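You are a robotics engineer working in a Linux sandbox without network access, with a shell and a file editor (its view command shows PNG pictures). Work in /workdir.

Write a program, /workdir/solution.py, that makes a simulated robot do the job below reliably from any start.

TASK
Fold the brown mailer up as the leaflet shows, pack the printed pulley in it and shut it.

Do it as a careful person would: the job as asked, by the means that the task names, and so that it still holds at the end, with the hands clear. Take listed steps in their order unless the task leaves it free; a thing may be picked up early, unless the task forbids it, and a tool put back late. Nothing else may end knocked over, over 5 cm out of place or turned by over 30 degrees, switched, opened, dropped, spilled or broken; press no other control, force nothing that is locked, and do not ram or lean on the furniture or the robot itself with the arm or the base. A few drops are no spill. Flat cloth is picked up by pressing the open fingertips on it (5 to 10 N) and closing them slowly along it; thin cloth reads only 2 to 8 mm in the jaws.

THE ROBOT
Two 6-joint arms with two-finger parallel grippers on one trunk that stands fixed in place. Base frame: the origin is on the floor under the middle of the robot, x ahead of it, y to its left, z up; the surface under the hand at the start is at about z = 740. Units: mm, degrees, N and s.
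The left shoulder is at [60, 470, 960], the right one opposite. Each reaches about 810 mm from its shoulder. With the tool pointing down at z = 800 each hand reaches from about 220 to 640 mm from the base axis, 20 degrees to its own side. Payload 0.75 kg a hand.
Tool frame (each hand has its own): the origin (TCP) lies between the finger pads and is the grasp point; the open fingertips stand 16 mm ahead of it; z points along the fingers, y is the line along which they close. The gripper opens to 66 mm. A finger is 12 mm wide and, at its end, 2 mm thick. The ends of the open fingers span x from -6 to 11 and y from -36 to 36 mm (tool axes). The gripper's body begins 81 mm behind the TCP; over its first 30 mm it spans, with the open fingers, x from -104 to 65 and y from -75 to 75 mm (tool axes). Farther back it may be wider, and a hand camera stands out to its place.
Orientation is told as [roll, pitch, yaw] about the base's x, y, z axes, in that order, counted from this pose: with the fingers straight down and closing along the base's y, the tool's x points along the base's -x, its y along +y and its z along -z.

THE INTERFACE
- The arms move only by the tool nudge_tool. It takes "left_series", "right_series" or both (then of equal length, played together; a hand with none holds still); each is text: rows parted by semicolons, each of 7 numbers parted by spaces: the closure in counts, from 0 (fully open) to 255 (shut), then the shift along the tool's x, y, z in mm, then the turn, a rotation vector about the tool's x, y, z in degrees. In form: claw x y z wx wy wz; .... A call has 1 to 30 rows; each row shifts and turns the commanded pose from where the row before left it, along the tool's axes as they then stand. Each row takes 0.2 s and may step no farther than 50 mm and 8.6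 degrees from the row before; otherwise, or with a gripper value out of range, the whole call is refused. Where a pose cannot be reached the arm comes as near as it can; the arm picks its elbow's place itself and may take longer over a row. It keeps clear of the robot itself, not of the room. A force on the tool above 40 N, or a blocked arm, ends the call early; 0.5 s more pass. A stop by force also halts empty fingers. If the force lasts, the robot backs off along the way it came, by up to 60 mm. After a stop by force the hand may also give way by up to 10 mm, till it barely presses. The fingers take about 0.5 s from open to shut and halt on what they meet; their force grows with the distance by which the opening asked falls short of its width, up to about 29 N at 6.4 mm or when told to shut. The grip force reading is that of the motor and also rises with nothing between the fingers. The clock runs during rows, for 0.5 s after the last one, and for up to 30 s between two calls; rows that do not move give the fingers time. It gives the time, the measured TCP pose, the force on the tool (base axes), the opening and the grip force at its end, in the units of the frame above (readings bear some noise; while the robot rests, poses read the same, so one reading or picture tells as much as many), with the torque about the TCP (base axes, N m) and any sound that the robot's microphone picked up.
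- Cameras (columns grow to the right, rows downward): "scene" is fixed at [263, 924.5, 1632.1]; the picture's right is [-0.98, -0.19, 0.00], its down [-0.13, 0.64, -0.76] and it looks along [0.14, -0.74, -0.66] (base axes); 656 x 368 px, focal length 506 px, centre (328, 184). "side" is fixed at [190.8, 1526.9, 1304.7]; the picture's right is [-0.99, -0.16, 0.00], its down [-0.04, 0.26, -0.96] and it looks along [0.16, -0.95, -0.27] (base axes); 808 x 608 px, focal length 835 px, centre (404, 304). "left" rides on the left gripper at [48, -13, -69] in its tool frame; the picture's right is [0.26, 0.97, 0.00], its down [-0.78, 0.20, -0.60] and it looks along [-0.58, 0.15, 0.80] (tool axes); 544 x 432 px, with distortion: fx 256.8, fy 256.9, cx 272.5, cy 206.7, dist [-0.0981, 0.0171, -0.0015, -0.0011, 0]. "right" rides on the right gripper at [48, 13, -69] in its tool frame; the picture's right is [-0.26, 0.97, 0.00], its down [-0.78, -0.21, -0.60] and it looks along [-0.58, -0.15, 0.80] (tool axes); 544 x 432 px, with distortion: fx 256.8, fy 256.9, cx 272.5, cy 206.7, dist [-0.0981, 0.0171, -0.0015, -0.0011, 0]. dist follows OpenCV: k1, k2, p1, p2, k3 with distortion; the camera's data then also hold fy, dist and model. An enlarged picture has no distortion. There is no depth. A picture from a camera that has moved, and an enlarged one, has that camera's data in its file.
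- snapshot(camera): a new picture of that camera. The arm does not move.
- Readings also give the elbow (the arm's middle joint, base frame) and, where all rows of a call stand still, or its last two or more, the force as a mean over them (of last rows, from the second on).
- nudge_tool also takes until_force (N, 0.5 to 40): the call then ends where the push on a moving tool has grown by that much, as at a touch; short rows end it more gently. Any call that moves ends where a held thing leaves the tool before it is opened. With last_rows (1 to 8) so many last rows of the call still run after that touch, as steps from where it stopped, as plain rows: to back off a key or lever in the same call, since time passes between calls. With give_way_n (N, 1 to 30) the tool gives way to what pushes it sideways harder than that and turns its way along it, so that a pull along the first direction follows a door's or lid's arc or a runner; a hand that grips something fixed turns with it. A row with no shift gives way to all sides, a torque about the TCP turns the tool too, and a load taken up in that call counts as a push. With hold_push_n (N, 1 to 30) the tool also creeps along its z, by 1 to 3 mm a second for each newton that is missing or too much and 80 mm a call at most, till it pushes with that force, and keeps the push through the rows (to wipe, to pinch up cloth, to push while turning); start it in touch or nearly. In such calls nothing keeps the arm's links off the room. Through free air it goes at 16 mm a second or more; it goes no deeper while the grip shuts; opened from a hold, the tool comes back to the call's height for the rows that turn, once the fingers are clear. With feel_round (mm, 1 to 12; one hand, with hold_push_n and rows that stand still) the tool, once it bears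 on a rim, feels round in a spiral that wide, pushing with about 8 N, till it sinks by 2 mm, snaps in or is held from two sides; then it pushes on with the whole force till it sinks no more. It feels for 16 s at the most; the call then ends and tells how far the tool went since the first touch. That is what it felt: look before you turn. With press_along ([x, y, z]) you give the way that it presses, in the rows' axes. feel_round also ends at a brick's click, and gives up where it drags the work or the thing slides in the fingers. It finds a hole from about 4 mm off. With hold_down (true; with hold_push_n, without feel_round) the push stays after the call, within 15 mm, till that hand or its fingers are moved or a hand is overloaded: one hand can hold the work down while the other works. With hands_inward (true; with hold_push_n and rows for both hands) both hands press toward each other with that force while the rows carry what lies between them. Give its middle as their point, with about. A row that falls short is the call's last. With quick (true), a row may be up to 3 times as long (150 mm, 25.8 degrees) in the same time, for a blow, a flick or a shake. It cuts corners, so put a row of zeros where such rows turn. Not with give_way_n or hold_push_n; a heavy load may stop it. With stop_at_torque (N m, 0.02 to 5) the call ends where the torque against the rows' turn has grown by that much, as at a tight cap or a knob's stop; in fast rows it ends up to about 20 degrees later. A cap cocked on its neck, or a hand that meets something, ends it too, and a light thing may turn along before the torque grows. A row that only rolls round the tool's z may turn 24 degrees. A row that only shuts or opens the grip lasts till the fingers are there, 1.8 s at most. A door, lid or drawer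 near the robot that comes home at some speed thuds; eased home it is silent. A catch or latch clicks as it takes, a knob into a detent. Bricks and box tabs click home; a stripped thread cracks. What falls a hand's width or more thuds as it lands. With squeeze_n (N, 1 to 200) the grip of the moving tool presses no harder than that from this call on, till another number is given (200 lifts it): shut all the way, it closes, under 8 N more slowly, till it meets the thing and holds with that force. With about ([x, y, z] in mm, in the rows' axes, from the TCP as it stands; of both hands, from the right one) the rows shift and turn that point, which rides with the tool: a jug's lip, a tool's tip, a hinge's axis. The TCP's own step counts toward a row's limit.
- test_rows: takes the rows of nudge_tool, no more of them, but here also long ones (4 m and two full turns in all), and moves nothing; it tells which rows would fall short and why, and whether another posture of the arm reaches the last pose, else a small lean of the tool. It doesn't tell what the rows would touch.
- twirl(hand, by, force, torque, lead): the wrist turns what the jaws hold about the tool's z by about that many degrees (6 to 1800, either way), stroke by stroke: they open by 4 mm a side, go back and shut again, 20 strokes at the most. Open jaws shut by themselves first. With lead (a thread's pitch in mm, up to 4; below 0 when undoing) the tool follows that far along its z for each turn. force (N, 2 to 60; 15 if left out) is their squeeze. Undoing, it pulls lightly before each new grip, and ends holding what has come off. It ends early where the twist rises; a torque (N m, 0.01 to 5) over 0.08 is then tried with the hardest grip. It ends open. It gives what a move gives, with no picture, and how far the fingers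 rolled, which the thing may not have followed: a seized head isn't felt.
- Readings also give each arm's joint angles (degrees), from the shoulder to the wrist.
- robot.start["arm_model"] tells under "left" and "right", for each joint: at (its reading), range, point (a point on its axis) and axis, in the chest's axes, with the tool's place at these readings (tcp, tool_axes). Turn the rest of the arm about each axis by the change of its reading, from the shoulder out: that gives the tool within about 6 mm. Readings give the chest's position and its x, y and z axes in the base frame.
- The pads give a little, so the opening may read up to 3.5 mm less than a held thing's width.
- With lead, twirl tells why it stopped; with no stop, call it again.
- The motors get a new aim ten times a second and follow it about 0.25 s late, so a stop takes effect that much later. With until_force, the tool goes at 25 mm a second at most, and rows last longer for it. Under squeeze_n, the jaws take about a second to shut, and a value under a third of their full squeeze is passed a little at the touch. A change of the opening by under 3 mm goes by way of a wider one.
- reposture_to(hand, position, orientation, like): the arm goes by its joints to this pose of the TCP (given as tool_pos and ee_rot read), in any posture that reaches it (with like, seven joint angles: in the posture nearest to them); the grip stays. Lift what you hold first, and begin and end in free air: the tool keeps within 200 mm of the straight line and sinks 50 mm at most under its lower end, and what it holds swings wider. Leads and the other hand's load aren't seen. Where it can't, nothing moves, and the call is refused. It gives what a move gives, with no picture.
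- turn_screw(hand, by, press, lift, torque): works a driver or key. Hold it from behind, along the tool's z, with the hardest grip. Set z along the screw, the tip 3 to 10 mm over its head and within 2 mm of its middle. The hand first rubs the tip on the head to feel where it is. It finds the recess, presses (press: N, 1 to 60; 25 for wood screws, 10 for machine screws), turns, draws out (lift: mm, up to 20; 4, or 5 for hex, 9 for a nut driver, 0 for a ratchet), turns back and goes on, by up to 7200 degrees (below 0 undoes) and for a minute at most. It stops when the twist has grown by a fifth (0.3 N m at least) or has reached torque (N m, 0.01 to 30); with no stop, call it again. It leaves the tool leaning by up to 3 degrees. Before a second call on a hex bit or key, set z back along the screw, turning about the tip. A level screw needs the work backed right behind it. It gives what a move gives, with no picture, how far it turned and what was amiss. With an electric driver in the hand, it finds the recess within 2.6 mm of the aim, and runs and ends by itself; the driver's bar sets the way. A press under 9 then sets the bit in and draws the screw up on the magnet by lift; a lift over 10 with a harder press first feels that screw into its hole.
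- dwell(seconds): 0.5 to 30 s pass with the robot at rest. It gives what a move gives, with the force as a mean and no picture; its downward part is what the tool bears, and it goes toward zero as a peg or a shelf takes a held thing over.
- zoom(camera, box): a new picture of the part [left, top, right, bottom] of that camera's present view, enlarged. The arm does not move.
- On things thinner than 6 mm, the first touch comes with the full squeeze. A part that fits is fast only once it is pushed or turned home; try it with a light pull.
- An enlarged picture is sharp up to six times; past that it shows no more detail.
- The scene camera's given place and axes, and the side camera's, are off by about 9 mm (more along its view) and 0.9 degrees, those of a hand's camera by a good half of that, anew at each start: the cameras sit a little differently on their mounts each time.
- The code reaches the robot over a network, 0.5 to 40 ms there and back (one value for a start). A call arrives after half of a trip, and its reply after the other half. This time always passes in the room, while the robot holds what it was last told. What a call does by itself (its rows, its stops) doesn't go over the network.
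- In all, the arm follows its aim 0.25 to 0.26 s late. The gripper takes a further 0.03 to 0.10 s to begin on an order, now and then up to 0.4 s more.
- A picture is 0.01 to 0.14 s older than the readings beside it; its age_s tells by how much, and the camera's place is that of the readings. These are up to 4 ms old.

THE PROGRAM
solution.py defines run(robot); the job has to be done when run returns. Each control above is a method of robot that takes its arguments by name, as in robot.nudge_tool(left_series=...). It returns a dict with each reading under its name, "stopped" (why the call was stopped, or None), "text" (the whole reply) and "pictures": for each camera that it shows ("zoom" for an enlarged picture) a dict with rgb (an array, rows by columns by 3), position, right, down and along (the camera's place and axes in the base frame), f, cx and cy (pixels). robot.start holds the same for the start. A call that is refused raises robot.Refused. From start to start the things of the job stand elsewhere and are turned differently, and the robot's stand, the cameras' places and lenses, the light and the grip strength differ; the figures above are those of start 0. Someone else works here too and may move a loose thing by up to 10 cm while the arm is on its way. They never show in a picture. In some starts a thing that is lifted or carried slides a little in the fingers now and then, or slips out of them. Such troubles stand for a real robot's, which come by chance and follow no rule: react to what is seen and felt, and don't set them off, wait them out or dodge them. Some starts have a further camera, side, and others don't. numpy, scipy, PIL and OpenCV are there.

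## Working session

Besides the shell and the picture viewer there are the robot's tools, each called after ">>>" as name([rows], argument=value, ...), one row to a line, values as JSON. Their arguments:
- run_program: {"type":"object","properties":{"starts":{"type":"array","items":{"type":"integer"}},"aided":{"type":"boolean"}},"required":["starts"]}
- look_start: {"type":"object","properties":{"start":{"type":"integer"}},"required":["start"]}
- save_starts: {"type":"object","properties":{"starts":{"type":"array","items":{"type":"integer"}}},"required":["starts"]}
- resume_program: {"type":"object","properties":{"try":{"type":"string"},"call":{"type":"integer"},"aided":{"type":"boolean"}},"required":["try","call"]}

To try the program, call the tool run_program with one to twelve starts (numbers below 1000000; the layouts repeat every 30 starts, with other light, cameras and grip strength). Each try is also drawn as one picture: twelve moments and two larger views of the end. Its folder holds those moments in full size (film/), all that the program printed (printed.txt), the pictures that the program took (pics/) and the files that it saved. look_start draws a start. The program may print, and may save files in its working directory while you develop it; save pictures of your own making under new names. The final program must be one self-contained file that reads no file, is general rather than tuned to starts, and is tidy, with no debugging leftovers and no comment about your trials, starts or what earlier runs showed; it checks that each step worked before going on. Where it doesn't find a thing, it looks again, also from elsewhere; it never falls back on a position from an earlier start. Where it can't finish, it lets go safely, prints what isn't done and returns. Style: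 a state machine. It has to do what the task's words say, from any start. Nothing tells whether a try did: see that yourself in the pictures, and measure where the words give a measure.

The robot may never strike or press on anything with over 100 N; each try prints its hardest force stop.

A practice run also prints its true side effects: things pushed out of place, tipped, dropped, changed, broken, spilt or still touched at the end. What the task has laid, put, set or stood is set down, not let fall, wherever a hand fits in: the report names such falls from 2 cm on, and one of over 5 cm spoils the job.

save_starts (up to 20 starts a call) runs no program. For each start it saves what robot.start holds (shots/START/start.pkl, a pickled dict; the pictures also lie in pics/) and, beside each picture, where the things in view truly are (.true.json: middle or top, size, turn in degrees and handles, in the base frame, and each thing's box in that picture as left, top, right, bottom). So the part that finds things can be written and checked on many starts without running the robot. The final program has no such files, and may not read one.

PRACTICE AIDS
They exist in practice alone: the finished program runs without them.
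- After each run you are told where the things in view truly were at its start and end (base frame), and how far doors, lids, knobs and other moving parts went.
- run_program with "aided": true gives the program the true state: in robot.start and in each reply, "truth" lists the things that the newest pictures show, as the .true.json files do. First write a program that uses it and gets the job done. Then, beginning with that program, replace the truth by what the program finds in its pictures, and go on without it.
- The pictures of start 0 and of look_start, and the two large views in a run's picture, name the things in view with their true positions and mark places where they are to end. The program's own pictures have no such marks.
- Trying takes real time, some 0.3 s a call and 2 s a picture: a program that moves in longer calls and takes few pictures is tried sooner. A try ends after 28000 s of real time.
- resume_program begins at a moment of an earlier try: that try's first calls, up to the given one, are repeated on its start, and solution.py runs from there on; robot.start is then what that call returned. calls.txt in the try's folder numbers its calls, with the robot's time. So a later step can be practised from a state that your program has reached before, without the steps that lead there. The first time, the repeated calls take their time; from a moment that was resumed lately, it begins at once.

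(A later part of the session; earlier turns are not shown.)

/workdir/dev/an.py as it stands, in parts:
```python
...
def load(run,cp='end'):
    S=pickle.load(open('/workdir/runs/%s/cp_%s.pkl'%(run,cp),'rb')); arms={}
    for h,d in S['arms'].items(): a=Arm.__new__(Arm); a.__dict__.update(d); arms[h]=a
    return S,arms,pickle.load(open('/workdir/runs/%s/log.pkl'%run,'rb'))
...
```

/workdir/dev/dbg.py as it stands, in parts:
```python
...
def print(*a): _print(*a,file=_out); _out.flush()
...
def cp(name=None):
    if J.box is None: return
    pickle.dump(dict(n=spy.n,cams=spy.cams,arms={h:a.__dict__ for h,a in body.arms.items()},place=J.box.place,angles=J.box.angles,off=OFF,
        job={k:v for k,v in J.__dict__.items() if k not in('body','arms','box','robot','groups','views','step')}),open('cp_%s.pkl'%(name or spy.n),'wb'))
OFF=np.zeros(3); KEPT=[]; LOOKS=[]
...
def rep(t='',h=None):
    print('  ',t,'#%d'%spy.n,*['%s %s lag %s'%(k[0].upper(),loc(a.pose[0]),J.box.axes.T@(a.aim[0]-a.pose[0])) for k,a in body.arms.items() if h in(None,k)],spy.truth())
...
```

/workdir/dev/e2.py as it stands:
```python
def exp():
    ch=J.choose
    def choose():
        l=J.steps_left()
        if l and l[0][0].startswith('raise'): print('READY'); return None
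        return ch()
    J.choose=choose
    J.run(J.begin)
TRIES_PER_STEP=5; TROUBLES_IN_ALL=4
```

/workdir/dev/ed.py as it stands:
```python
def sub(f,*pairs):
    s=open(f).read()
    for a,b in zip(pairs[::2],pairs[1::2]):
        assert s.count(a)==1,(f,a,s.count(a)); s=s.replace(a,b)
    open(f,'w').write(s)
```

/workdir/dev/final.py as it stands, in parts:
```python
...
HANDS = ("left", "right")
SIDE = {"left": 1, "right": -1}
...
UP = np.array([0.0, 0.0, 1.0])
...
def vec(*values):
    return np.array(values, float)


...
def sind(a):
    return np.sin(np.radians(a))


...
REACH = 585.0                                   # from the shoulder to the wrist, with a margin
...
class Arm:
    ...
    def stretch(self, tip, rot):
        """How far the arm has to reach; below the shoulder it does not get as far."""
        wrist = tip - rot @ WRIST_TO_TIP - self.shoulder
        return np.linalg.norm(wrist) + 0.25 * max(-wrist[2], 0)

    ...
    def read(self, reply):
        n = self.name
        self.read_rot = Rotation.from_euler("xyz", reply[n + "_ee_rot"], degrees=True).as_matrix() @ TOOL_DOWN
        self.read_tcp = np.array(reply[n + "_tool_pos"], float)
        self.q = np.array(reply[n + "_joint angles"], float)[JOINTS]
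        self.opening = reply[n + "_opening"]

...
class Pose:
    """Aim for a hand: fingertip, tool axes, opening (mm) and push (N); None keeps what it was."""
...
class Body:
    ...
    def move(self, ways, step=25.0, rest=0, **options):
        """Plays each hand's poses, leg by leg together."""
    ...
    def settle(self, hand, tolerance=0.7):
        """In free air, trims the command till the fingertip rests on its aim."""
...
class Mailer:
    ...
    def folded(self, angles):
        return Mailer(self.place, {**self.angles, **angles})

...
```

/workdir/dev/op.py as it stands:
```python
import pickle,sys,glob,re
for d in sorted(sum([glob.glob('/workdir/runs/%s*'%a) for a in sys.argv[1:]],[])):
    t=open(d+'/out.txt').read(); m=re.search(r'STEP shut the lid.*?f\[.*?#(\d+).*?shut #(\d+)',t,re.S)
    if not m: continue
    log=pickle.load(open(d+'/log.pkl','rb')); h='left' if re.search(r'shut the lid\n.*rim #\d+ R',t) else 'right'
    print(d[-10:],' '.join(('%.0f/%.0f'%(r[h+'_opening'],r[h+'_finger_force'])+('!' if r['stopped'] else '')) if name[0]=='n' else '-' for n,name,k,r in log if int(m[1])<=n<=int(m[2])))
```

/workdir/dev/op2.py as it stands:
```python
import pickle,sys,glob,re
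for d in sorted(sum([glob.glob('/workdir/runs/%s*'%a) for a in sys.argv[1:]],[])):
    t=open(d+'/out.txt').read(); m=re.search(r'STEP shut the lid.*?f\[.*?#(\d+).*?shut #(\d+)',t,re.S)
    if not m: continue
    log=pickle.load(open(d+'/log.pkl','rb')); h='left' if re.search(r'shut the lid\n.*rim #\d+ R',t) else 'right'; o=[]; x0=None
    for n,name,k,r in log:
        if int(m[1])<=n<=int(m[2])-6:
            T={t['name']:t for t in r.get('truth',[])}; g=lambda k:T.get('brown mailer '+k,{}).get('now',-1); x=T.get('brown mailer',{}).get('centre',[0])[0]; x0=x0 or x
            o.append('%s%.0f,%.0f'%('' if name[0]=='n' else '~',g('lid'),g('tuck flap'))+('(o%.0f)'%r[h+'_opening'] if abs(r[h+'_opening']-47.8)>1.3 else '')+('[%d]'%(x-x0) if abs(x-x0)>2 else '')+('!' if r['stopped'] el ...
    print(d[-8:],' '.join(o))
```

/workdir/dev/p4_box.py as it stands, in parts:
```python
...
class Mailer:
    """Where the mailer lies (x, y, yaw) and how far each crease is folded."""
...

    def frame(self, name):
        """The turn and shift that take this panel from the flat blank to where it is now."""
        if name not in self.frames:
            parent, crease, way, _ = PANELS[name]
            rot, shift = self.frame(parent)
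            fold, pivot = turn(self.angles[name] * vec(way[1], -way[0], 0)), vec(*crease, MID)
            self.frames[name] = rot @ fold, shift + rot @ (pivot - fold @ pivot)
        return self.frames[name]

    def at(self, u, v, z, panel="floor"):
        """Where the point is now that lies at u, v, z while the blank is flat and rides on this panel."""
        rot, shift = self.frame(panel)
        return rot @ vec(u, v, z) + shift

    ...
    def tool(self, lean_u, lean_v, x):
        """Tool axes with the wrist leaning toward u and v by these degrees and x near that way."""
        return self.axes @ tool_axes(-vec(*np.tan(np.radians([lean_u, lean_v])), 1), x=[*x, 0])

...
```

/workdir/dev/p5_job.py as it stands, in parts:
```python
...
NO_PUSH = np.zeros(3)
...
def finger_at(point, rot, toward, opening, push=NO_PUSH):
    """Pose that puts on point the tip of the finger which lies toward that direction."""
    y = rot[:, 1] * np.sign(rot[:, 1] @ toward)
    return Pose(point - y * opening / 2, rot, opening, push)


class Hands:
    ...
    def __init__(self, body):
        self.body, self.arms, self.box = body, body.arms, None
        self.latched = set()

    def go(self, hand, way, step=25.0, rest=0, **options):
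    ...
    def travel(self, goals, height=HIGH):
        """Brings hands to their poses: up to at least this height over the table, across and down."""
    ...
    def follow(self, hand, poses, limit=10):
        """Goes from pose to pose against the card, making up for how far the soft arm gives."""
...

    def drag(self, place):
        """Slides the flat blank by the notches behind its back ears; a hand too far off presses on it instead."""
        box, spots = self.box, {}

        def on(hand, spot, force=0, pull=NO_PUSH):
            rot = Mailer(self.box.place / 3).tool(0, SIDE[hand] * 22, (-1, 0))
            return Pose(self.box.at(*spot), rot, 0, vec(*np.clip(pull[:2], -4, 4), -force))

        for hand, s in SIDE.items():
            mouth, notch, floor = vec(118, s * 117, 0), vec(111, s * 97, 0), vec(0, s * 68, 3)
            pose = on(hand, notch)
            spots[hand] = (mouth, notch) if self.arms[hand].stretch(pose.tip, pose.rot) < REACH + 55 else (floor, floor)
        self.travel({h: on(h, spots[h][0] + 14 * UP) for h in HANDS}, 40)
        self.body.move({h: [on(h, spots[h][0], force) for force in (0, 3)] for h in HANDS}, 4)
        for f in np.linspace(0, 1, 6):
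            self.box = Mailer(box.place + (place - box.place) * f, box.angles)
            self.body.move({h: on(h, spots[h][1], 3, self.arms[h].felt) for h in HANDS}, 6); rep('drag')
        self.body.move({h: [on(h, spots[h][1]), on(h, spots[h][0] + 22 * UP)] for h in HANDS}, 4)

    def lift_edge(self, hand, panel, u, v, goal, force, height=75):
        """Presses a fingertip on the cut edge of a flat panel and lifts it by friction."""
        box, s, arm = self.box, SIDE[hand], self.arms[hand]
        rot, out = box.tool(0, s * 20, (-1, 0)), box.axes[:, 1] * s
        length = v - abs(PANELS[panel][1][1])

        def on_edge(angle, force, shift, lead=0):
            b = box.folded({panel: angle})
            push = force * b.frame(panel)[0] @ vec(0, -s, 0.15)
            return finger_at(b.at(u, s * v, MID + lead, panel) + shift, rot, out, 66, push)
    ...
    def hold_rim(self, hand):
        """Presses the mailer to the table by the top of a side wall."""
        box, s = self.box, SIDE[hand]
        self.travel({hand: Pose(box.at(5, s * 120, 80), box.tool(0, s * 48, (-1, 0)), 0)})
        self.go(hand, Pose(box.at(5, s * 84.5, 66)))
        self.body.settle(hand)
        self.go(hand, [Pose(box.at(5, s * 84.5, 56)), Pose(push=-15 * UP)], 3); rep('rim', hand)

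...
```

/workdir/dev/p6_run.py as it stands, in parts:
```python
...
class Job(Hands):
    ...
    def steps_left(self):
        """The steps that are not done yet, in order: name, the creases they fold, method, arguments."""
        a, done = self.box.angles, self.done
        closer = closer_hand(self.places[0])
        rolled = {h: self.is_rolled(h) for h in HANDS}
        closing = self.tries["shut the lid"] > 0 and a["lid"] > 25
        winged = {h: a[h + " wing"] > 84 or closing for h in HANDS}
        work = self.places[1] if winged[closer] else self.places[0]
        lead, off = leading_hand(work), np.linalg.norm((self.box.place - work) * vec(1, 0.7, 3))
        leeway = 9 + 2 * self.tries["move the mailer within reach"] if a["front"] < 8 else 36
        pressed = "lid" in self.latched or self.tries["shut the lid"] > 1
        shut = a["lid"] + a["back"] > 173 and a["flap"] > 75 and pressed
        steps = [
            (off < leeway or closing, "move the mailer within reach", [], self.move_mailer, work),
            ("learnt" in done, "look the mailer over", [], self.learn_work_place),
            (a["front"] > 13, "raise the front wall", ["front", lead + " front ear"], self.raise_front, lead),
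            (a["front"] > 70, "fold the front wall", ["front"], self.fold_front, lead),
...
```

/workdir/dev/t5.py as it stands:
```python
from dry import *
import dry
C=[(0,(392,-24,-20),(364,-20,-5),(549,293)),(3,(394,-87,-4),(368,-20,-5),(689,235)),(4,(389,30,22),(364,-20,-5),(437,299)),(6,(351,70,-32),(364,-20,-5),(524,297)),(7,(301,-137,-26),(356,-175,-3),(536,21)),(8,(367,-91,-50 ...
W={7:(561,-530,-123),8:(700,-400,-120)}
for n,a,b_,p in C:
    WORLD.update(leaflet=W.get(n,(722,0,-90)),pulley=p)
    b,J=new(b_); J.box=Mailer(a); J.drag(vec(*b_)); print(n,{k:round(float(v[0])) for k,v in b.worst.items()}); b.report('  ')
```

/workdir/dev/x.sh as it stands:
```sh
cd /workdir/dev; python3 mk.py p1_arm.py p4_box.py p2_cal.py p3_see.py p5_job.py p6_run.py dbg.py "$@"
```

```bash
cd /workdir; for d in runs/058_* runs/060_*; do echo -n "${d##*start}: "; sed -n '/^work/,/STEP raise the front/p' $d/out.txt | grep -E '^(LOOK|STEP move|STEP look)' | sed 's/STEP move.*/M/; s/STEP look.*/c/; s/LOOK #[0-9]* [0-9.]* //; s/).*/)/' | tr '\n' ' '; echo; done
```

```text
60: M (377 -22 -12) M (368 -21 -7) c (369 -23 -7) 
63: M (375 -24 -5) c (377 -25 -5) 
64: M (387 -18 4) M (370 -14 -1) M (369 -21 -4) c (371 -21 -4) 
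65: M (360 -22 -6) c (360 -22 -6) 
66: M (356 -15 -13) M (361 -18 -8) c (362 -20 -8) 
72: M (368 -15 -2) c (367 -13 -2) 
75: M (357 -25 -8) c (357 -25 -8) M (356 -19 -6) 
76: M (370 -17 -3) c (369 -16 -3) 
77: M (367 -31 -7) c (368 -31 -7) 
97: M (364 -155 -7) M (366 -168 -5) c (365 -169 -4) 
1020: M (384 -22 -15) M (375 -21 -12) M (370 -21 -11) M (370 -20 -10) c (371 -19 -10) M 
123433: M (367 -20 -4) c (366 -21 -4) 
302: M (367 -18 -5) c (367 -17 -4) 
4240: M (354 -15 3) M (364 -25 7) c (365 -23 7) 
50011: M (372 -18 -4) c (372 -19 -4) 
60018: M (357 -29 -8) M (364 -33 -6) c (364 -33 -6) 
734409: M (356 -16 -3) c (355 -17 -3) 
777019: M (367 -22 -4) c (365 -24 -4) 
888881: M (360 -7 -11) M (365 -19 -5) c (365 -20 -5) 
9014: M (366 -21 -4) c (365 -21 -4) 
```

```bash
cd /workdir/dev; python3 - <<'EOF'
from ed import sub
s=open('p5_job.py').read()
a=s.index('    def drag(self, place):'); b=s.index('    def lift_edge(')
new='''    def drag(self, place):
        """Slides the flat blank by two fingertips: on its face or, if they slip there, in its notches."""
        box, u = self.box, np.clip(350 - self.box.place[0], 0, 150)
        self.slippery ^= box.way_to(place) > 0.4 * self.way_left
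        self.way_left = box.way_to(place)
        spots = {h: (u, s * 68, 5, 5, (0, s)) for h, s in SIDE.items()}

        def on(box, hand, spot, height=0, pull=None):
            *point, force, x = spot
            rot = Mailer(box.place / 3).tool(0, SIDE[hand] * 25, x)
            push = NO_PUSH if pull is None else vec(*np.clip(pull[:2], -4, 4), -force)
            return Pose(box.at(*point) + height * UP, rot, 0, push)

        for hand, s in SIDE.items():
            notch = (112, s * 99, 0, 2, (-1, 0))
            pose = on(box, hand, notch)
            if self.slippery and self.arms[hand].stretch(pose.tip, pose.rot) < REACH + 55:
                spots[hand] = notch
        self.travel({h: on(box, h, spots[h], 12) for h in HANDS}, 40)
        self.body.move({h: [on(box, h, spots[h], 0, pull) for pull in (None, NO_PUSH)] for h in HANDS}, 4)
        with_creep = (place - box.place) * (1 if self.slippery else vec(1.12, 1.12, 1.4))
        between = [Mailer(box.place + with_creep * f, box.angles) for f in np.linspace(0.2, 1, 5)]
        for b in between:
            self.body.move({h: on(b, h, spots[h], 0, self.arms[h].felt) for h in HANDS}, 8); rep('drag')
        self.body.move({h: [on(between[-1], h, spots[h], z) for z in (0, 18)] for h in HANDS}, 3)
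        self.box = Mailer(place, box.angles)

'''
open('p5_job.py','w').write(s[:a]+new+s[b:])
sub('p5_job.py','        self.latched = set()\n','        self.latched, self.slippery, self.way_left = set(), False, np.inf\n')
sub('p4_box.py','''    def frame(self, name):''','''    def way_to(self, place):
        """How far the mailer lies off this place, by what that means for the arms' reach."""
        return np.linalg.norm((self.place - place) * vec(1, 0.7, 3))

    def frame(self, name):''')
sub('p6_run.py','np.linalg.norm((self.box.place - work) * vec(1, 0.7, 3))','self.box.way_to(work)')
sub('dbg.py',"'views','step')","'views','step','choose')")
EOF
sed -i 's/J.box=Mailer(a); /J.box=Mailer(a); J.slippery=True; /' t5.py; python3 t5.py | grep '|'; sed -i "s/startswith('raise')/startswith('fold the right ears')/" e2.py; sh x.sh e.py
```

```text
   | leanl -16 [112]
```

```bash
cd /workdir/dev; python3 op2.py 058 | cut -c1-330; python3 op.py 060 | cut -c1-260
```

```text
_start60 13,61 15,73 17,97 16,103 20,108 23,107 29,113 46,116(o50) 53,117(o49) 59,117(o49) 62,117(o49) 67,114 70,112(o49) 70,103 70,103! ~70,103 ~70,103 76,100[-7] 80,98[-8]
_start63 8,61 17,83 18,92 16,102 16,113(o46) 18,120(o45) 24,123 38,130[-3] 46,124(o51)[-5] 39,123[-6]! ~38,123[-6] ~38,122[-6] 48,118(o51)[-8] 48,119(o50)[-8]! ~47,127(o46)[-10] ~44,122(o50)[-11] 51,132(o46)[-14] 58,134(o45)[-15] 60,127[-16] 64,123[-16] 77,100[-16]! ~77,100[-16] ~77,100[-16] 75,101[-16] 78,99[-16]
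_start64 13,57 16,74 17,96 16,107 14,124(o43) 17,117 26,114 40,119 50,119 50,117! ~50,116 ~49,116 59,112[3] 62,112[3] 68,109[3] 70,105[3] 70,102[3] 72,102[3] 78,99[3]
_start65 9,63 13,73 17,93 15,105(o45) 15,116(o51) 18,120(o45) 29,120(o45) 38,123(o45)[-3] 45,118[-3] 52,118 55,118 62,118 65,118 72,102[-3]! ~72,102[-3] ~72,102[-3] 72,102[-3] 74,101[-3] 78,99[-3]
_start66 14,61 18,70 22,91 21,102 20,119 21,116(o50) 32,114 31,111! ~29,113 ~28,111(o51)! 38,125 48,129 52,133(o45)[-4] 56,127[-5] 62,128(o46)[-6] 67,119(o49)[-7] 74,101[-7] 76,100[-7] 77,100[-7]
_start72 15,62 16,73 19,88 19,102 22,108 26,128(o40) 30,118 38,118 49,117 57,117 60,117 65,114 68,112 69,103! ~69,103 ~69,103 69,103 75,101 78,99
_start75 11,52 16,80 16,97 17,104 17,107 21,112 34,121 42,121 50,121 57,120 60,120 65,118 67,114 70,103! ~70,103 ~70,103 70,103 76,100 80,98
_start76 11,56 17,78 19,92 18,105 19,116(o46) 22,113(o51) 32,120(o45) 41,124 49,121 56,120 59,120 64,119 67,117 75,101 76,100 79,99
_start77 12,63 16,70 20,89 19,103 21,110 23,111 31,120 40,120 51,120 59,119 62,119 68,119 70,117 69,108 73,102! ~73,102 ~73,102 73,102 79,99
_start97 16,63 18,72 24,92 19,99 23,105 24,117 28,119 36,121 47,121 56,120 59,120 65,119 68,119 67,110 72,101! ~72,101 ~72,101 73,101 79,98
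tart123433 47/0 47/0 47/1 48/2 48/2 48/3 48/3 48/4 48/4 48/3 48/4 48/4 48/4 48/5 47/0! - - 47/0 47/0 47/1 47/0 47/0 46/0 - 47/0
0_start302 46/0 47/0 47/0 47/1 47/1 48/3 48/4 48/3 48/3 48/4 48/4 48/3 48/4 47/1! - - 47/1 47/1 47/1 47/1 47/1 47/1 46/0 - 46/0
_start4240 47/0 48/0 48/1 50/2 48/2 48/3 49/4 48/3 48/3 48/4 48/3 48/4 48/4 49/3 47/0! - - 47/1 47/1 47/0 47/0 47/0 47/0 - 47/0
start50011 47/0 47/0 48/1 48/1 45/3 50/2 45/4 46/6 47/6 48/8 51/2! - - 51/3 51/3! - - 50/2! - - 41/11 49/9 50/16 51/19 51/20 51/19 51/19 50/16 50/16 - 48/8
start60018 48/0 48/1 48/1 47/1 48/2 48/3 48/4 48/4 48/4 48/4 48/4 48/4 48/5 47/0! - - 47/2 47/1 47/1 47/1 47/1 47/0 47/0 - 47/0
tart734409 47/0 47/0 47/1 47/2 48/2 48/3 48/2 48/3 48/3 48/3 48/3 48/3 48/3 48/3! - - 47/2 47/1 47/1 47/0 47/1 47/1 47/1 - 47/0
tart777019 47/0 47/0 47/1 48/1 48/3 48/3 49/3 43/9 48/2! - - 49/5 48/4 48/4 48/3 48/3 48/3 47/1 47/1 47/0 47/1 47/0 46/0 - 47/0
tart888881 47/0 47/0 47/1 47/2 47/2 48/2 48/3 48/4 48/4 48/4 48/4 48/4 48/4 47/0! - - 47/2 47/1 47/1 47/0 47/0 47/0 47/0 - 47/0
_start9014 47/0 47/0 48/1 48/1 48/2 48/4 49/4 49/4 49/4 49/3 49/4 49/3 49/4 49/4 47/0! - - 48/1 48/1 47/0 47/0 47/0 47/0 - 47/0
```

```bash
cd /workdir; ls runs/067_start50011/pics | tail -3; ls runs/065_start50011/pics | tail -5; ls start0/pics; sed -n '/STEP shut the lid/,/Trouble/p' runs/060_start50011/out.txt | cut -c1-150 | head -50
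```

```text
537_zoom.png
538_zoom.json
538_zoom.png
489_right.png
600_zoom.json
600_zoom.png
601_zoom.json
601_zoom.png
000_left.json
000_left.png
000_right.json
000_right.png
000_scene.json
000_scene.png
000_side.json
000_side.png
STEP shut the lid
   rim #443 R [6 -82 56] lag [-1.0 -2.8 -0.2] 
   f[1.3 -1.7 -2.3] #449 L [39 -37 170] lag [-1.1 -1.4 -2.6] 
   f[1.6 -2.4 -3] #450 L [27 -36 154] lag [-0.8 -1.5 -2.0] 
   f[2.6 -3 -3] #451 L [20 -38 141] lag [4 -0.2 0.4] 
   f[2.3 -2.9 -5] #452 L [22 -40 137] lag [-1.1 1.6 -4] 
   f[1.3 -1.8 -4] #453 L [18 -39 125] lag [-3 0.6 0.4] 
   f[1.0 -1.8 -6] #454 L [10 -38 121] lag [-2.4 -0.1 -4] 
   f[0.7 -2.3 -8] #455 L [5 -36 114] lag [-5 -1.5 -5] 
   f[0.6 -2.7 -7] #456 L [-3 -35 97] lag [-1.8 -3 4] 
   f[0.5 -3 -5] #457 L [-9 -34 89] lag [-1.1 -4 4] 
   f[0.3 -3 -4] #458 L [-13 -35 83] lag [-1.4 -2.8 3] 
anchored left None
anchored right None
STOP stopped in row 1 (left hand): the held thing left the tool; 
   f[-0.4 -1.4 -3.0] #462 L [-17 -43 83] lag [1.6 5 -0.4] 
   before #462 L [-17 -43 83] lag [1.6 5 -0.4] R [0.3 -82 55] lag [5 -2.3 0.9] 
anchored left None
anchored right None
STOP stopped in row 1 (left hand): the held thing left the tool; 
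anchored left None
anchored right None
STOP stopped in row 2 (left hand): the held thing left the tool; 
   f[-2.3 -0.1 -5] #469 L [-9 -40 87] lag [-10 2.2 -9] 
   f[-3 0.0 -10] #470 L [-16 -40 83] lag [-8 2.3 -12] 
   f[-6 2.2 -12] #471 L [-18 -40 82] lag [-14 2.2 -9] 
   in #471 L [-18 -40 82] lag [-14 2.2 -9] R [-0.1 -80 55] lag [5 -5 1.4] 
   f[-8 4 -11] #472 L [-22 -37 81] lag [-21 -1.0 -11] 
   f[-9 3 -13] #473 L [-22 -37 81] lag [-22 -1.0 -17] 
   f[-8 1.3 -17] #474 L [-22 -37 81] lag [-23 -0.6 -24] 
   f[-6 -0.8 -20] #475 L [-22 -37 80] lag [-24 -1.0 -27] 
   f[-5 -1.9 -21] #476 L [-21 -38 79] lag [-25 -0.3 -29] 
   f[-4 -2.6 -21] #477 L [-21 -37 78] lag [-25 -0.7 -29] 
   shut #479 L [-26 -30 87] lag [-19 -8 5] R [-8 -74 55] lag [13 -10 1.4] 
anchored left None
anchored right None
STOP stopped in row 5 (left hand): the held thing left the tool; 
LOOK #487 0.99 (292 -75 -6) lid=23 flap=82 
LOOK #490 0.98 (292 -75 -6) lid=21 flap=65 
STEP move the mailer within reach
  # 493 right hand out of reach, approached as far as the arm can row 2 (row 2: the arm would meet the robot's body; short by 7.0 mm and 0.0 degrees)
Trouble: right hand out of reach, approached as far as the arm can
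```

```bash
cd /workdir/dev; cat > e4.py <<'EOF'
def exp():
    global rep,note
    O=[]; X=[]
    def F(t='',h=None):
        T={t['name']:t for t in spy.last.get('truth',[])}; g=lambda k:T.get('brown mailer '+k,{}).get('now',-1)
        x=T.get('brown mailer',{}).get('centre',[0])[0]; X.append(x)
        O.append('%.0f,%.0f:%.1f/%.0f'%(g('lid'),g('tuck flap'),spy.last['left_opening'],spy.last['left_finger_force'])+('[%d]'%(x-X[0]) if abs(x-X[0])>1 else ''))
    rep=F; note=lambda *a: O.append('!') if a[0]=='STOP' else None
    box,s,hand=J.box.folded({'back':88}),1,'left'; ahead,opening=box.axes[:,0],OPEN
    def leaning(lean): return box.tool(lean, s * np.interp(lean, [-10, 20], VLEAN), (0, -s))
    def astride(lid, flap, gap=0):
        lean = np.clip(92 - lid - np.degrees(np.arcsin((U-213) * sind(flap) / opening)),-14,20)
        point = box.folded({"lid": lid, "flap": flap}).at(np.interp(lid, [58, 70], [U, 240]), -s * 38, -gap, "flap")
        return finger_at(point, leaning(lean), -ahead, opening)
    J.hold_rim('right'); J.travel({hand: astride(4,52,10)}); body.settle(hand,1.0)
    try:
        J.follow(hand,[astride(*w) for w in WAY])
    finally: print(' '.join(O))
OPEN=47; U=245; VLEAN=[14,28]
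WAY=((9,57),(12, 78), (14, 93), (17, 103), (22, 108), (28, 110), (35, 111),(42,112),(49,112),(55,112),(58,112),(64,110),(70,104))
EOF
cat > v.sh <<'EOF'
cd /workdir/dev; (cat e4.py; echo "$1") > e5.py; sh x.sh e5.py ../runs/${2:-060_start50011/cp_439}.pkl
EOF
sh v.sh 'OPEN=66'
```

```text
resume at call 439
```

>>> resume_program(try="060_start50011", call=439, aided=true)

```text
start 50011: the program ran to its end; ended at 940 s after 26 calls; force stops 0; side effects: po box lid is still touched; po box right roll is still touched; po box flap is still touched; picture: runs/069_start50011/film.png
truly, at the start (base frame, mm): brown mailer middle [393.0, 18.0, 741.0], turned -96.0 degrees; printed pulley middle [562.0, 301.0, 756.0], turned 72.0 degrees; brown mailer inside top [397.0, 17.0, 743.0], turned -96.0 degrees; brown mailer left inner wall middle [410.0, 191.0, 741.0], turned to 0.0 degrees (shut 90.0, open 0.0); order tray middle [562.0, 301.0, 745.0], turned 72.0 degrees; brown mailer left wall top middle [407.0, 162.0, 741.0], turned to 0.0 degrees (shut 90.0, open 0.0); brown mailer left outer wall middle [404.0, 132.0, 741.0], turned to -0.0 degrees (shut 90.0, open 0.0); brown mailer left front ear middle [325.0, 133.0, 741.0], turned to -0.0 degrees (shut 90.0, open 0.0); brown mailer left back ear middle [482.0, 118.0, 741.0], turned to 0.0 degrees (shut 90.0, open 0.0); brown mailer right front ear middle [304.0, -83.0, 741.0], turned to -0.0 degrees (shut 90.0, open 0.0); brown mailer front wall middle [313.0, 25.0, 741.0], turned to 0.0 degrees (shut 90.0, open 0.0); brown mailer right outer wall middle [382.0, -97.0, 741.0], turned to -0.0 degrees (shut 90.0, open 0.0); brown mailer right wall top middle [379.0, -127.0, 741.0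], turned to 0.0 degrees (shut 90.0, open 0.0); brown mailer left lid wing middle [562.0, 98.0, 741.0], turned to 0.0 degrees (shut 90.0, open 0.0); brown mailer right inner wall middle [376.0, -156.0, 741.0], turned to 0.0 degrees (shut 90.0, open 0.0); brown mailer right back ear middle [461.0, -98.0, 741.0], turned to 0.0 degrees (shut 90.0, open 0.0)
truly, at the end (base frame, mm): brown mailer middle [367.0, -18.0, 741.0], turned -95.0 degrees; printed pulley middle [374.0, -18.0, 755.0], turned 1.0 degrees; brown mailer inside top [371.0, -18.0, 743.0], turned -95.0 degrees; brown mailer right wall top middle [359.0, -101.0, 794.0], turned to 94.0 degrees (shut 90.0, open 0.0); brown mailer right lid wing middle [369.0, -95.0, 832.0], turned to 91.1 degrees (shut 90.0, open 0.0); brown mailer lid middle [394.0, -20.0, 840.0], turned to 27.4 degrees (shut 90.0, open 0.0); brown mailer right outer wall middle [358.0, -105.0, 768.0], turned to 90.5 degrees (shut 90.0, open 0.0); brown mailer right inner wall middle [359.0, -99.0, 768.0], turned to 86.5 degrees (shut 90.0, open 0.0); brown mailer right back ear middle [388.0, -105.0, 766.0], turned to 90.0 degrees (shut 90.0, open 0.0); brown mailer tuck flap middle [346.0, -16.0, 883.0], turned to 67.7 degrees (shut 90.0, open 0.0); brown mailer right front ear middle [328.0, -99.0, 767.0], turned to 90.0 degrees (shut 90.0, open 0.0); brown mailer back wall middle [420.0, -23.0, 768.0], turned to 91.5 degrees (shut 90.0, open 0.0); brown mailer front wall middle [313.0, -12.0, 768.0], turned to 89.6 degrees (shut 90.0, open 0.0); brown mailer left lid wing middle [384.0, 57.0, 832.0], turned to 93.5 degrees (shut 90.0, open 0.0); brown mailer left wall top middle [375.0, 67.0, 795.0], turned to 88.0 degrees (shut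 90.0, open 0.0); brown mailer left inner wall middle [375.0, 63.0, 769.0], turned to 91.2 degrees (shut 90.0, open 0.0)
truly, parts that move: brown mailer left inner wall turns from 90 (shut) to 0 (open) degrees: 0 at the start, 0 to 91.2 on the way, 91.2 at the end; brown mailer left wall top turns from 90 (shut) to 0 (open) degrees: 0 at the start, 0 to 88.1 on the way, 88 at the end; brown mailer left outer wall turns from 90 (shut) to 0 (open) degrees: -0 at the start, -0 to 89.5 on the way, 89.5 at the end; brown mailer left front ear turns from 90 (shut) to 0 (open) degrees: -0 at the start, -0 to -0 on the way, -0 at the end; brown mailer left back ear turns from 90 (shut) to 0 (open) degrees: 0 at the start, 0 to 89.5 on the way, 89.5 at the end; brown mailer right front ear turns from 90 (shut) to 0 (open) degrees: -0 at the start, -0 to 90 on the way, 90 at the end; brown mailer front wall turns from 90 (shut) to 0 (open) degrees: 0 at the start, 0 to 89.7 on the way, 89.6 at the end; brown mailer right outer wall turns from 90 (shut) to 0 (open) degrees: -0 at the start, -0 to 90.5 on the way, 90.5 at the end
```

```bash
cd /workdir; cat runs/069*/out.txt
```

```text
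6,52:66.0/0 12,65:66.0/0 17,84:66.0/0 5,76:66.0/0 5,53:66.0/0 6,53:66.0/0 9,53:66.0/0 12,53:66.0/0 3,67:66.1/1 7,67:66.1/0 12,66:66.1/0 15,69:66.1/0 20,69:66.0/0 27,68:66.1/0
```

```bash
cd /workdir/dev; cat > op3.py <<'EOF'
import pickle,sys,glob,re
for d in sorted(sum([glob.glob('/workdir/runs/%s*'%a) for a in sys.argv[1:]],[])):
    try: t=open(d+'/out.txt').read()
    except OSError: continue
    m=re.search(r'STEP shut the lid.*?f\[.*?#(\d+).*?before #(\d+)',t,re.S)
    if not m: continue
    log=pickle.load(open(d+'/log.pkl','rb')); h='left' if re.search(r'shut the lid\n.*rim #\d+ R',t) else 'right'; W={'left':[],'right':[]}; w=''
    for n,name,k,r in log:
        if int(m[1])-4<=n<=int(m[2]) and name[0]=='n':
            T={t['name']:t for t in r.get('truth',[])}
            for s in W:
                x=T.get('brown mailer %s lid wing'%s)
                if x: W[s].append(x['now'])
            if n>=int(m[1]): w+='W' if abs(r[h+'_opening']-47.2-r[h+'_finger_force']/4.5)>1.5 else '.'
    if W['left']: print(d[-12:],w,*['%s %.1f (%.1f..%.1f)'%(s[0],v[0],min(v),max(v)) for s,v in W.items() if v])
EOF
python3 op3.py 05 04
```

```text
/048_start11 .....WWWWWWW. l 92.6 (92.6..92.6) r 91.7 (91.7..91.7)
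/048_start16 ........... l 92.5 (92.5..92.5) r 92.3 (92.3..92.3)
s/048_start2 ............ l 93.8 (93.8..93.8) r 91.5 (91.5..91.5)
/049_start15 ........... l 92.0 (91.9..92.0) r 92.7 (92.7..92.7)
s/049_start3 ........... l 92.5 (92.5..92.5) r 91.4 (91.4..91.4)
s/049_start4 .....W..... l 92.8 (92.8..92.8) r 92.5 (92.5..92.5)
s/049_start6 ........... l 93.4 (93.4..93.4) r 91.6 (91.6..91.6)
/050_start30 ....WW..... l 92.2 (92.1..92.2) r 92.1 (92.1..92.1)
/050_start31 ........... l 92.0 (92.0..92.0) r 91.5 (91.5..91.5)
/050_start35 ........... l 92.0 (92.0..92.0) r 92.7 (92.7..92.7)
/050_start39 .......WW.W l 93.6 (93.6..93.6) r 92.2 (92.2..92.2)
/050_start42 ........... l 93.5 (93.5..93.5) r 91.5 (91.5..91.5)
/050_start44 ........... l 93.4 (93.4..93.4) r 92.5 (92.5..92.5)
/050_start48 ........... l 93.4 (93.3..93.4) r 92.4 (92.4..92.4)
s/050_start8 ........... l 91.7 (91.7..91.7) r 92.9 (92.9..92.9)
/055_start32 ........... l 91.3 (91.3..91.3) r 90.5 (90.5..90.5)
/055_start37 ...W....... l 92.9 (92.9..92.9) r 89.6 (89.6..89.6)
/055_start38 ........... l 93.3 (93.2..93.3) r 92.3 (92.3..92.3)
/055_start41 ......WW.... l 92.3 (92.3..92.3) r 90.4 (90.3..90.4)
/055_start43 ........... l 92.1 (92.0..92.1) r 92.1 (92.1..92.1)
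/055_start46 ............ l 92.8 (92.7..92.8) r 91.8 (91.8..91.8)
/055_start47 .......WW..W l 94.0 (94.0..94.0) r 92.5 (92.5..92.5)
/055_start49 ........... l 93.4 (93.4..93.4) r 90.7 (90.7..90.7)
/055_start67 .....WWW.... l 93.1 (93.1..93.1) r 90.2 (90.1..90.2)
/055_start70 ........... l 93.5 (93.5..93.5) r 92.4 (92.3..92.4)
/058_start60 .......W... l 92.3 (92.2..92.3) r 92.1 (92.1..92.1)
/058_start63 ....WW..W.WWW l 92.8 (92.8..92.8) r 92.2 (92.2..92.2)
/058_start64 ....W....... l 91.5 (91.5..91.5) r 91.8 (91.8..91.8)
/058_start65 ...WWWWW... l 94.1 (94.0..94.1) r 92.2 (92.2..92.2)
/058_start66 .....W...WWW l 92.3 (92.3..92.3) r 90.8 (90.8..90.8)
/058_start72 .....W..... l 93.0 (93.0..93.0) r 92.9 (92.9..92.9)
/058_start75 ........... l 92.8 (92.8..92.8) r 91.4 (91.4..91.4)
/058_start76 .....WW.... l 90.8 (90.8..90.8) r 91.5 (91.5..91.5)
/058_start77 ........... l 93.7 (93.7..93.7) r 92.3 (92.3..92.3)
/058_start97 ........... l 92.9 (92.9..92.9) r 91.1 (91.1..91.1)
```

```bash
cd /workdir/dev; sh v.sh 'WAY=((9,57),(12,78),(16,90),(24,94),(34,94),(44,95),(52,98),(56,104),(60,104),(64,104),(70,102))'
```

```text
resume at call 439
```

>>> resume_program(try="060_start50011", call=439, aided=true)

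```text
start 50011: the program ran to its end; ended at 943 s after 28 calls; force stops 0; side effects: po box lid is still touched; po box flap is still touched; po box right roll is still touched; picture: runs/070_start50011/film.png
truly, at the start (base frame, mm): brown mailer middle [393.0, 18.0, 741.0], turned -96.0 degrees; printed pulley middle [562.0, 301.0, 756.0], turned 72.0 degrees; brown mailer inside top [397.0, 17.0, 743.0], turned -96.0 degrees; brown mailer left inner wall middle [410.0, 191.0, 741.0], turned to 0.0 degrees (shut 90.0, open 0.0); order tray middle [562.0, 301.0, 745.0], turned 72.0 degrees; brown mailer left wall top middle [407.0, 162.0, 741.0], turned to 0.0 degrees (shut 90.0, open 0.0); brown mailer left outer wall middle [404.0, 132.0, 741.0], turned to -0.0 degrees (shut 90.0, open 0.0); brown mailer left front ear middle [325.0, 133.0, 741.0], turned to -0.0 degrees (shut 90.0, open 0.0); brown mailer left back ear middle [482.0, 118.0, 741.0], turned to 0.0 degrees (shut 90.0, open 0.0); brown mailer right front ear middle [304.0, -83.0, 741.0], turned to -0.0 degrees (shut 90.0, open 0.0); brown mailer front wall middle [313.0, 25.0, 741.0], turned to 0.0 degrees (shut 90.0, open 0.0); brown mailer right outer wall middle [382.0, -97.0, 741.0], turned to -0.0 degrees (shut 90.0, open 0.0); brown mailer right wall top middle [379.0, -127.0, 741.0], turned to 0.0 degrees (shut 90.0, open 0.0); brown mailer left lid wing middle [562.0, 98.0, 741.0], turned to 0.0 degrees (shut 90.0, open 0.0); brown mailer right inner wall middle [376.0, -156.0, 741.0], turned to 0.0 degrees (shut 90.0, open 0.0); brown mailer right back ear middle [461.0, -98.0, 741.0], turned to 0.0 degrees (shut 90.0, open 0.0)
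truly, at the end (base frame, mm): brown mailer middle [374.0, -18.0, 742.0], turned -96.0 degrees; printed pulley middle [381.0, -19.0, 755.0], turned 0.0 degrees; brown mailer inside top [378.0, -18.0, 743.0], turned -96.0 degrees; brown mailer right wall top middle [365.0, -103.0, 794.0], turned to 94.7 degrees (shut 90.0, open 0.0); brown mailer right lid wing middle [367.0, -94.0, 792.0], turned to 91.1 degrees (shut 90.0, open 0.0); brown mailer right outer wall middle [365.0, -106.0, 768.0], turned to 89.4 degrees (shut 90.0, open 0.0); brown mailer right inner wall middle [365.0, -99.0, 768.0], turned to 85.7 degrees (shut 90.0, open 0.0); brown mailer tuck flap middle [322.0, -12.0, 804.0], turned to 80.7 degrees (shut 90.0, open 0.0); brown mailer right back ear middle [397.0, -106.0, 768.0], turned to 89.4 degrees (shut 90.0, open 0.0); brown mailer right front ear middle [335.0, -99.0, 767.0], turned to 89.4 degrees (shut 90.0, open 0.0); brown mailer lid middle [382.0, -19.0, 810.0], turned to 77.0 degrees (shut 90.0, open 0.0); brown mailer front wall middle [320.0, -12.0, 768.0], turned to 89.6 degrees (shut 90.0, open 0.0); brown mailer back wall middle [430.0, -24.0, 768.0], turned to 86.0 degrees (shut 90.0, open 0.0); brown mailer left lid wing middle [383.0, 57.0, 792.0], turned to 93.5 degrees (shut 90.0, open 0.0); brown mailer left wall top middle [383.0, 67.0, 795.0], turned to 88.1 degrees (shut 90.0, open 0.0); brown mailer left outer wall middle [384.0, 70.0, 768.0], turned to 89.4 degrees (shut 90.0, open 0.0)
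truly, parts that move: brown mailer left inner wall turns from 90 (shut) to 0 (open) degrees: 0 at the start, 0 to 91.1 on the way, 91.1 at the end; brown mailer left wall top turns from 90 (shut) to 0 (open) degrees: 0 at the start, 0 to 88.1 on the way, 88.1 at the end; brown mailer left outer wall turns from 90 (shut) to 0 (open) degrees: -0 at the start, -0 to 89.4 on the way, 89.4 at the end; brown mailer left front ear turns from 90 (shut) to 0 (open) degrees: -0 at the start, -0 to -0 on the way, -0 at the end; brown mailer left back ear turns from 90 (shut) to 0 (open) degrees: 0 at the start, 0 to 89.4 on the way, 89.4 at the end; brown mailer right front ear turns from 90 (shut) to 0 (open) degrees: -0 at the start, -0 to 89.4 on the way, 89.4 at the end; brown mailer front wall turns from 90 (shut) to 0 (open) degrees: 0 at the start, 0 to 89.7 on the way, 89.6 at the end; brown mailer right outer wall turns from 90 (shut) to 0 (open) degrees: -0 at the start, -0 to 90.5 on the way, 89.4 at the end
```

```bash
cd /workdir/dev; cat ../runs/070*/out.txt; sh v.sh 'VLEAN=[34,42]'
```

```text
6,52:66.0/0 11,67:47.0/0 14,82:47.3/0 17,92:47.3/0 28,91:47.0/0 41,91:47.4/2 54,88:47.5/3 ! 62,75:47.0/1[7] 64,85:47.2/2[7] 70,84:47.0/2[7] 74,85:47.2/2[7] 77,81:47.8/4[7]
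resume at call 439
```

>>> resume_program(try="060_start50011", call=439, aided=true)

```text
start 50011: the program ran to its end; ended at 945 s after 27 calls; force stops 0; side effects: po box lid is still touched; po box flap is still touched; po box right dust is still touched; po box right roll is still touched; picture: runs/071_start50011/film.png
truly, at the start (base frame, mm): brown mailer middle [393.0, 18.0, 741.0], turned -96.0 degrees; printed pulley middle [562.0, 301.0, 756.0], turned 72.0 degrees; brown mailer inside top [397.0, 17.0, 743.0], turned -96.0 degrees; brown mailer left inner wall middle [410.0, 191.0, 741.0], turned to 0.0 degrees (shut 90.0, open 0.0); order tray middle [562.0, 301.0, 745.0], turned 72.0 degrees; brown mailer left wall top middle [407.0, 162.0, 741.0], turned to 0.0 degrees (shut 90.0, open 0.0); brown mailer left outer wall middle [404.0, 132.0, 741.0], turned to -0.0 degrees (shut 90.0, open 0.0); brown mailer left front ear middle [325.0, 133.0, 741.0], turned to -0.0 degrees (shut 90.0, open 0.0); brown mailer left back ear middle [482.0, 118.0, 741.0], turned to 0.0 degrees (shut 90.0, open 0.0); brown mailer right front ear middle [304.0, -83.0, 741.0], turned to -0.0 degrees (shut 90.0, open 0.0); brown mailer front wall middle [313.0, 25.0, 741.0], turned to 0.0 degrees (shut 90.0, open 0.0); brown mailer right outer wall middle [382.0, -97.0, 741.0], turned to -0.0 degrees (shut 90.0, open 0.0); brown mailer right wall top middle [379.0, -127.0, 741.0], turned to 0.0 degrees (shut 90.0, open 0.0); brown mailer left lid wing middle [562.0, 98.0, 741.0], turned to 0.0 degrees (shut 90.0, open 0.0); brown mailer right inner wall middle [376.0, -156.0, 741.0], turned to 0.0 degrees (shut 90.0, open 0.0);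 brown mailer right back ear middle [461.0, -98.0, 741.0], turned to 0.0 degrees (shut 90.0, open 0.0)
truly, at the end (base frame, mm): brown mailer middle [363.0, -17.0, 741.0], turned -94.0 degrees; printed pulley middle [370.0, -17.0, 755.0], turned 3.0 degrees; brown mailer inside top [367.0, -17.0, 743.0], turned -94.0 degrees; brown mailer right wall top middle [357.0, -102.0, 794.0], turned to 94.8 degrees (shut 90.0, open 0.0); brown mailer right lid wing middle [354.0, -93.0, 793.0], turned to 91.6 degrees (shut 90.0, open 0.0); brown mailer tuck flap middle [318.0, -14.0, 804.0], turned to 113.8 degrees (shut 90.0, open 0.0); brown mailer right outer wall middle [357.0, -105.0, 768.0], turned to 89.8 degrees (shut 90.0, open 0.0); brown mailer right inner wall middle [357.0, -99.0, 768.0], turned to 85.6 degrees (shut 90.0, open 0.0); brown mailer lid middle [366.0, -17.0, 811.0], turned to 70.5 degrees (shut 90.0, open 0.0); brown mailer right back ear middle [387.0, -104.0, 766.0], turned to 89.5 degrees (shut 90.0, open 0.0); brown mailer right front ear middle [327.0, -100.0, 767.0], turned to 89.5 degrees (shut 90.0, open 0.0); brown mailer front wall middle [309.0, -13.0, 768.0], turned to 89.6 degrees (shut 90.0, open 0.0); brown mailer back wall middle [416.0, -20.0, 768.0], turned to 91.5 degrees (shut 90.0, open 0.0); brown mailer left lid wing middle [364.0, 59.0, 793.0], turned to 93.4 degrees (shut 90.0, open 0.0); brown mailer left wall top middle [368.0, 68.0, 795.0], turned to 88.1 degrees (shut 90.0, open 0.0); brown mailer left outer wall middle [369.0, 71.0, 768.0], turned to 89.5 degrees (shut 90.0, open 0.0)
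truly, parts that move: brown mailer left inner wall turns from 90 (shut) to 0 (open) degrees: 0 at the start, 0 to 91.2 on the way, 91.2 at the end; brown mailer left wall top turns from 90 (shut) to 0 (open) degrees: 0 at the start, 0 to 88.1 on the way, 88.1 at the end; brown mailer left outer wall turns from 90 (shut) to 0 (open) degrees: -0 at the start, -0 to 89.5 on the way, 89.5 at the end; brown mailer left front ear turns from 90 (shut) to 0 (open) degrees: -0 at the start, -0 to -0 on the way, -0 at the end; brown mailer left back ear turns from 90 (shut) to 0 (open) degrees: 0 at the start, 0 to 89.5 on the way, 89.5 at the end; brown mailer right front ear turns from 90 (shut) to 0 (open) degrees: -0 at the start, -0 to 89.5 on the way, 89.5 at the end; brown mailer front wall turns from 90 (shut) to 0 (open) degrees: 0 at the start, 0 to 89.7 on the way, 89.6 at the end; brown mailer right outer wall turns from 90 (shut) to 0 (open) degrees: -0 at the start, -0 to 90.5 on the way, 89.8 at the end
```

```bash
cd /workdir; cat runs/071*/out.txt
```

```text
6,52:66.0/0 11,67:47.2/0 14,81:47.3/0 17,91:47.4/1 18,98:47.5/1 18,108:49.9/1 18,120:46.4/4 25,128:44.9/4 35,130:46.0/5[-3] 42,128:47.8/3[-4] 52,129:47.9/4[-4] 55,129:47.9/4[-4] 62,128:48.0/5[-4] 70,114:48.0/4[-4]
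```

```bash
cd /workdir/runs; for r in 061 062 063 064 065 066; do echo "== $r hold_down: $(grep -c hold_down ${r}_start50011/calls.txt)"; python3 - <<EOF
import pickle
log=pickle.load(open('${r}_start50011/log.pkl','rb')); o=[]; x0=None
for n,name,k,r in log[:48]:
    T={t['name']:t for t in r.get('truth',[])}; g=lambda k:T.get('brown mailer '+k,{}).get('now',-1); x=T.get('brown mailer',{}).get('centre',[0])[0]; x0=x0 or x
    if 'hold_down' in k: o.append('HD')
    if g('tuck flap')>85 and name[0] in 'nr': o.append('%s%.0f,%.0f'%('' if name[0]=='n' else '~',g('lid'),g('tuck flap'))+('[%d]'%(x-x0) if abs(x-x0)>1 else '')+('!' if r['stopped'] else ''))
print(' '.join(o))
EOF
done
```

```text
== 061 hold_down: 0
18,95 17,103 19,112 22,110 31,123 38,123 46,122 53,122 56,122 62,120 65,119 70,103 70,103! ~70,103 ~70,103 76,100 78,99 83,96 86,93 90,89 91,88 91,88 91,88
== 062 hold_down: 0
26,115[-3] 27,115[-3] 27,115[-3] 28,116[-3] 28,118[-3] 28,121[-3] 20,118[-13] 19,110[-25]! ~19,109[-25] ~19,104[-24] 19,102[-24]
== 063 hold_down: 0
HD 17,97 17,102 18,115 20,119 23,121[-2] 32,130[-6] 39,133[-11] 46,131[-11] 46,130[-11]! ~36,136[-13] 34,137[-21] 42,137[-27] 45,137[-27] 44,138[-38]! ~33,138[-38] 43,143[-42] 48,142[-48] 46,138[-48]! ~37,143[-49] 48,143[-50] 48,143[-50] 48,143[-50] 49,143[-49] 49,143[-48] 32,135[-49]! ~28,137[-49] 19,122[-65] 16,103[-63]
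== 064 hold_down: 0
19,95 17,103 21,106 29,110 27,116! ~26,114 ~26,114 30,116 39,123 48,122 55,122 58,122 64,120 66,119 68,109 76,100[-2]! ~76,100[-2] ~76,100[-2] 76,100 78,99 83,96 87,92 90,89 91,88 91,88 91,88
== 065 hold_down: 0
18,97 17,101 22,112 23,111 30,120 39,120 35,119 25,114! ~25,112 ~25,111[2] 24,110[4] 16,89[4] 16,86[4] 21,90[4] 23,102[4] 26,114[4] 32,114[4] 40,114[5] 46,115[5] 38,114[5] 24,115[5] 15,87[5] 27,94[5] 32,110[5] 35,110[6] 44,112[6] 51,112[6] 43,113[6] 30,116[6] 14,104[6]
== 066 hold_down: 0
19,93 18,101 24,110 23,115 18,120 18,121 18,121 18,121
```

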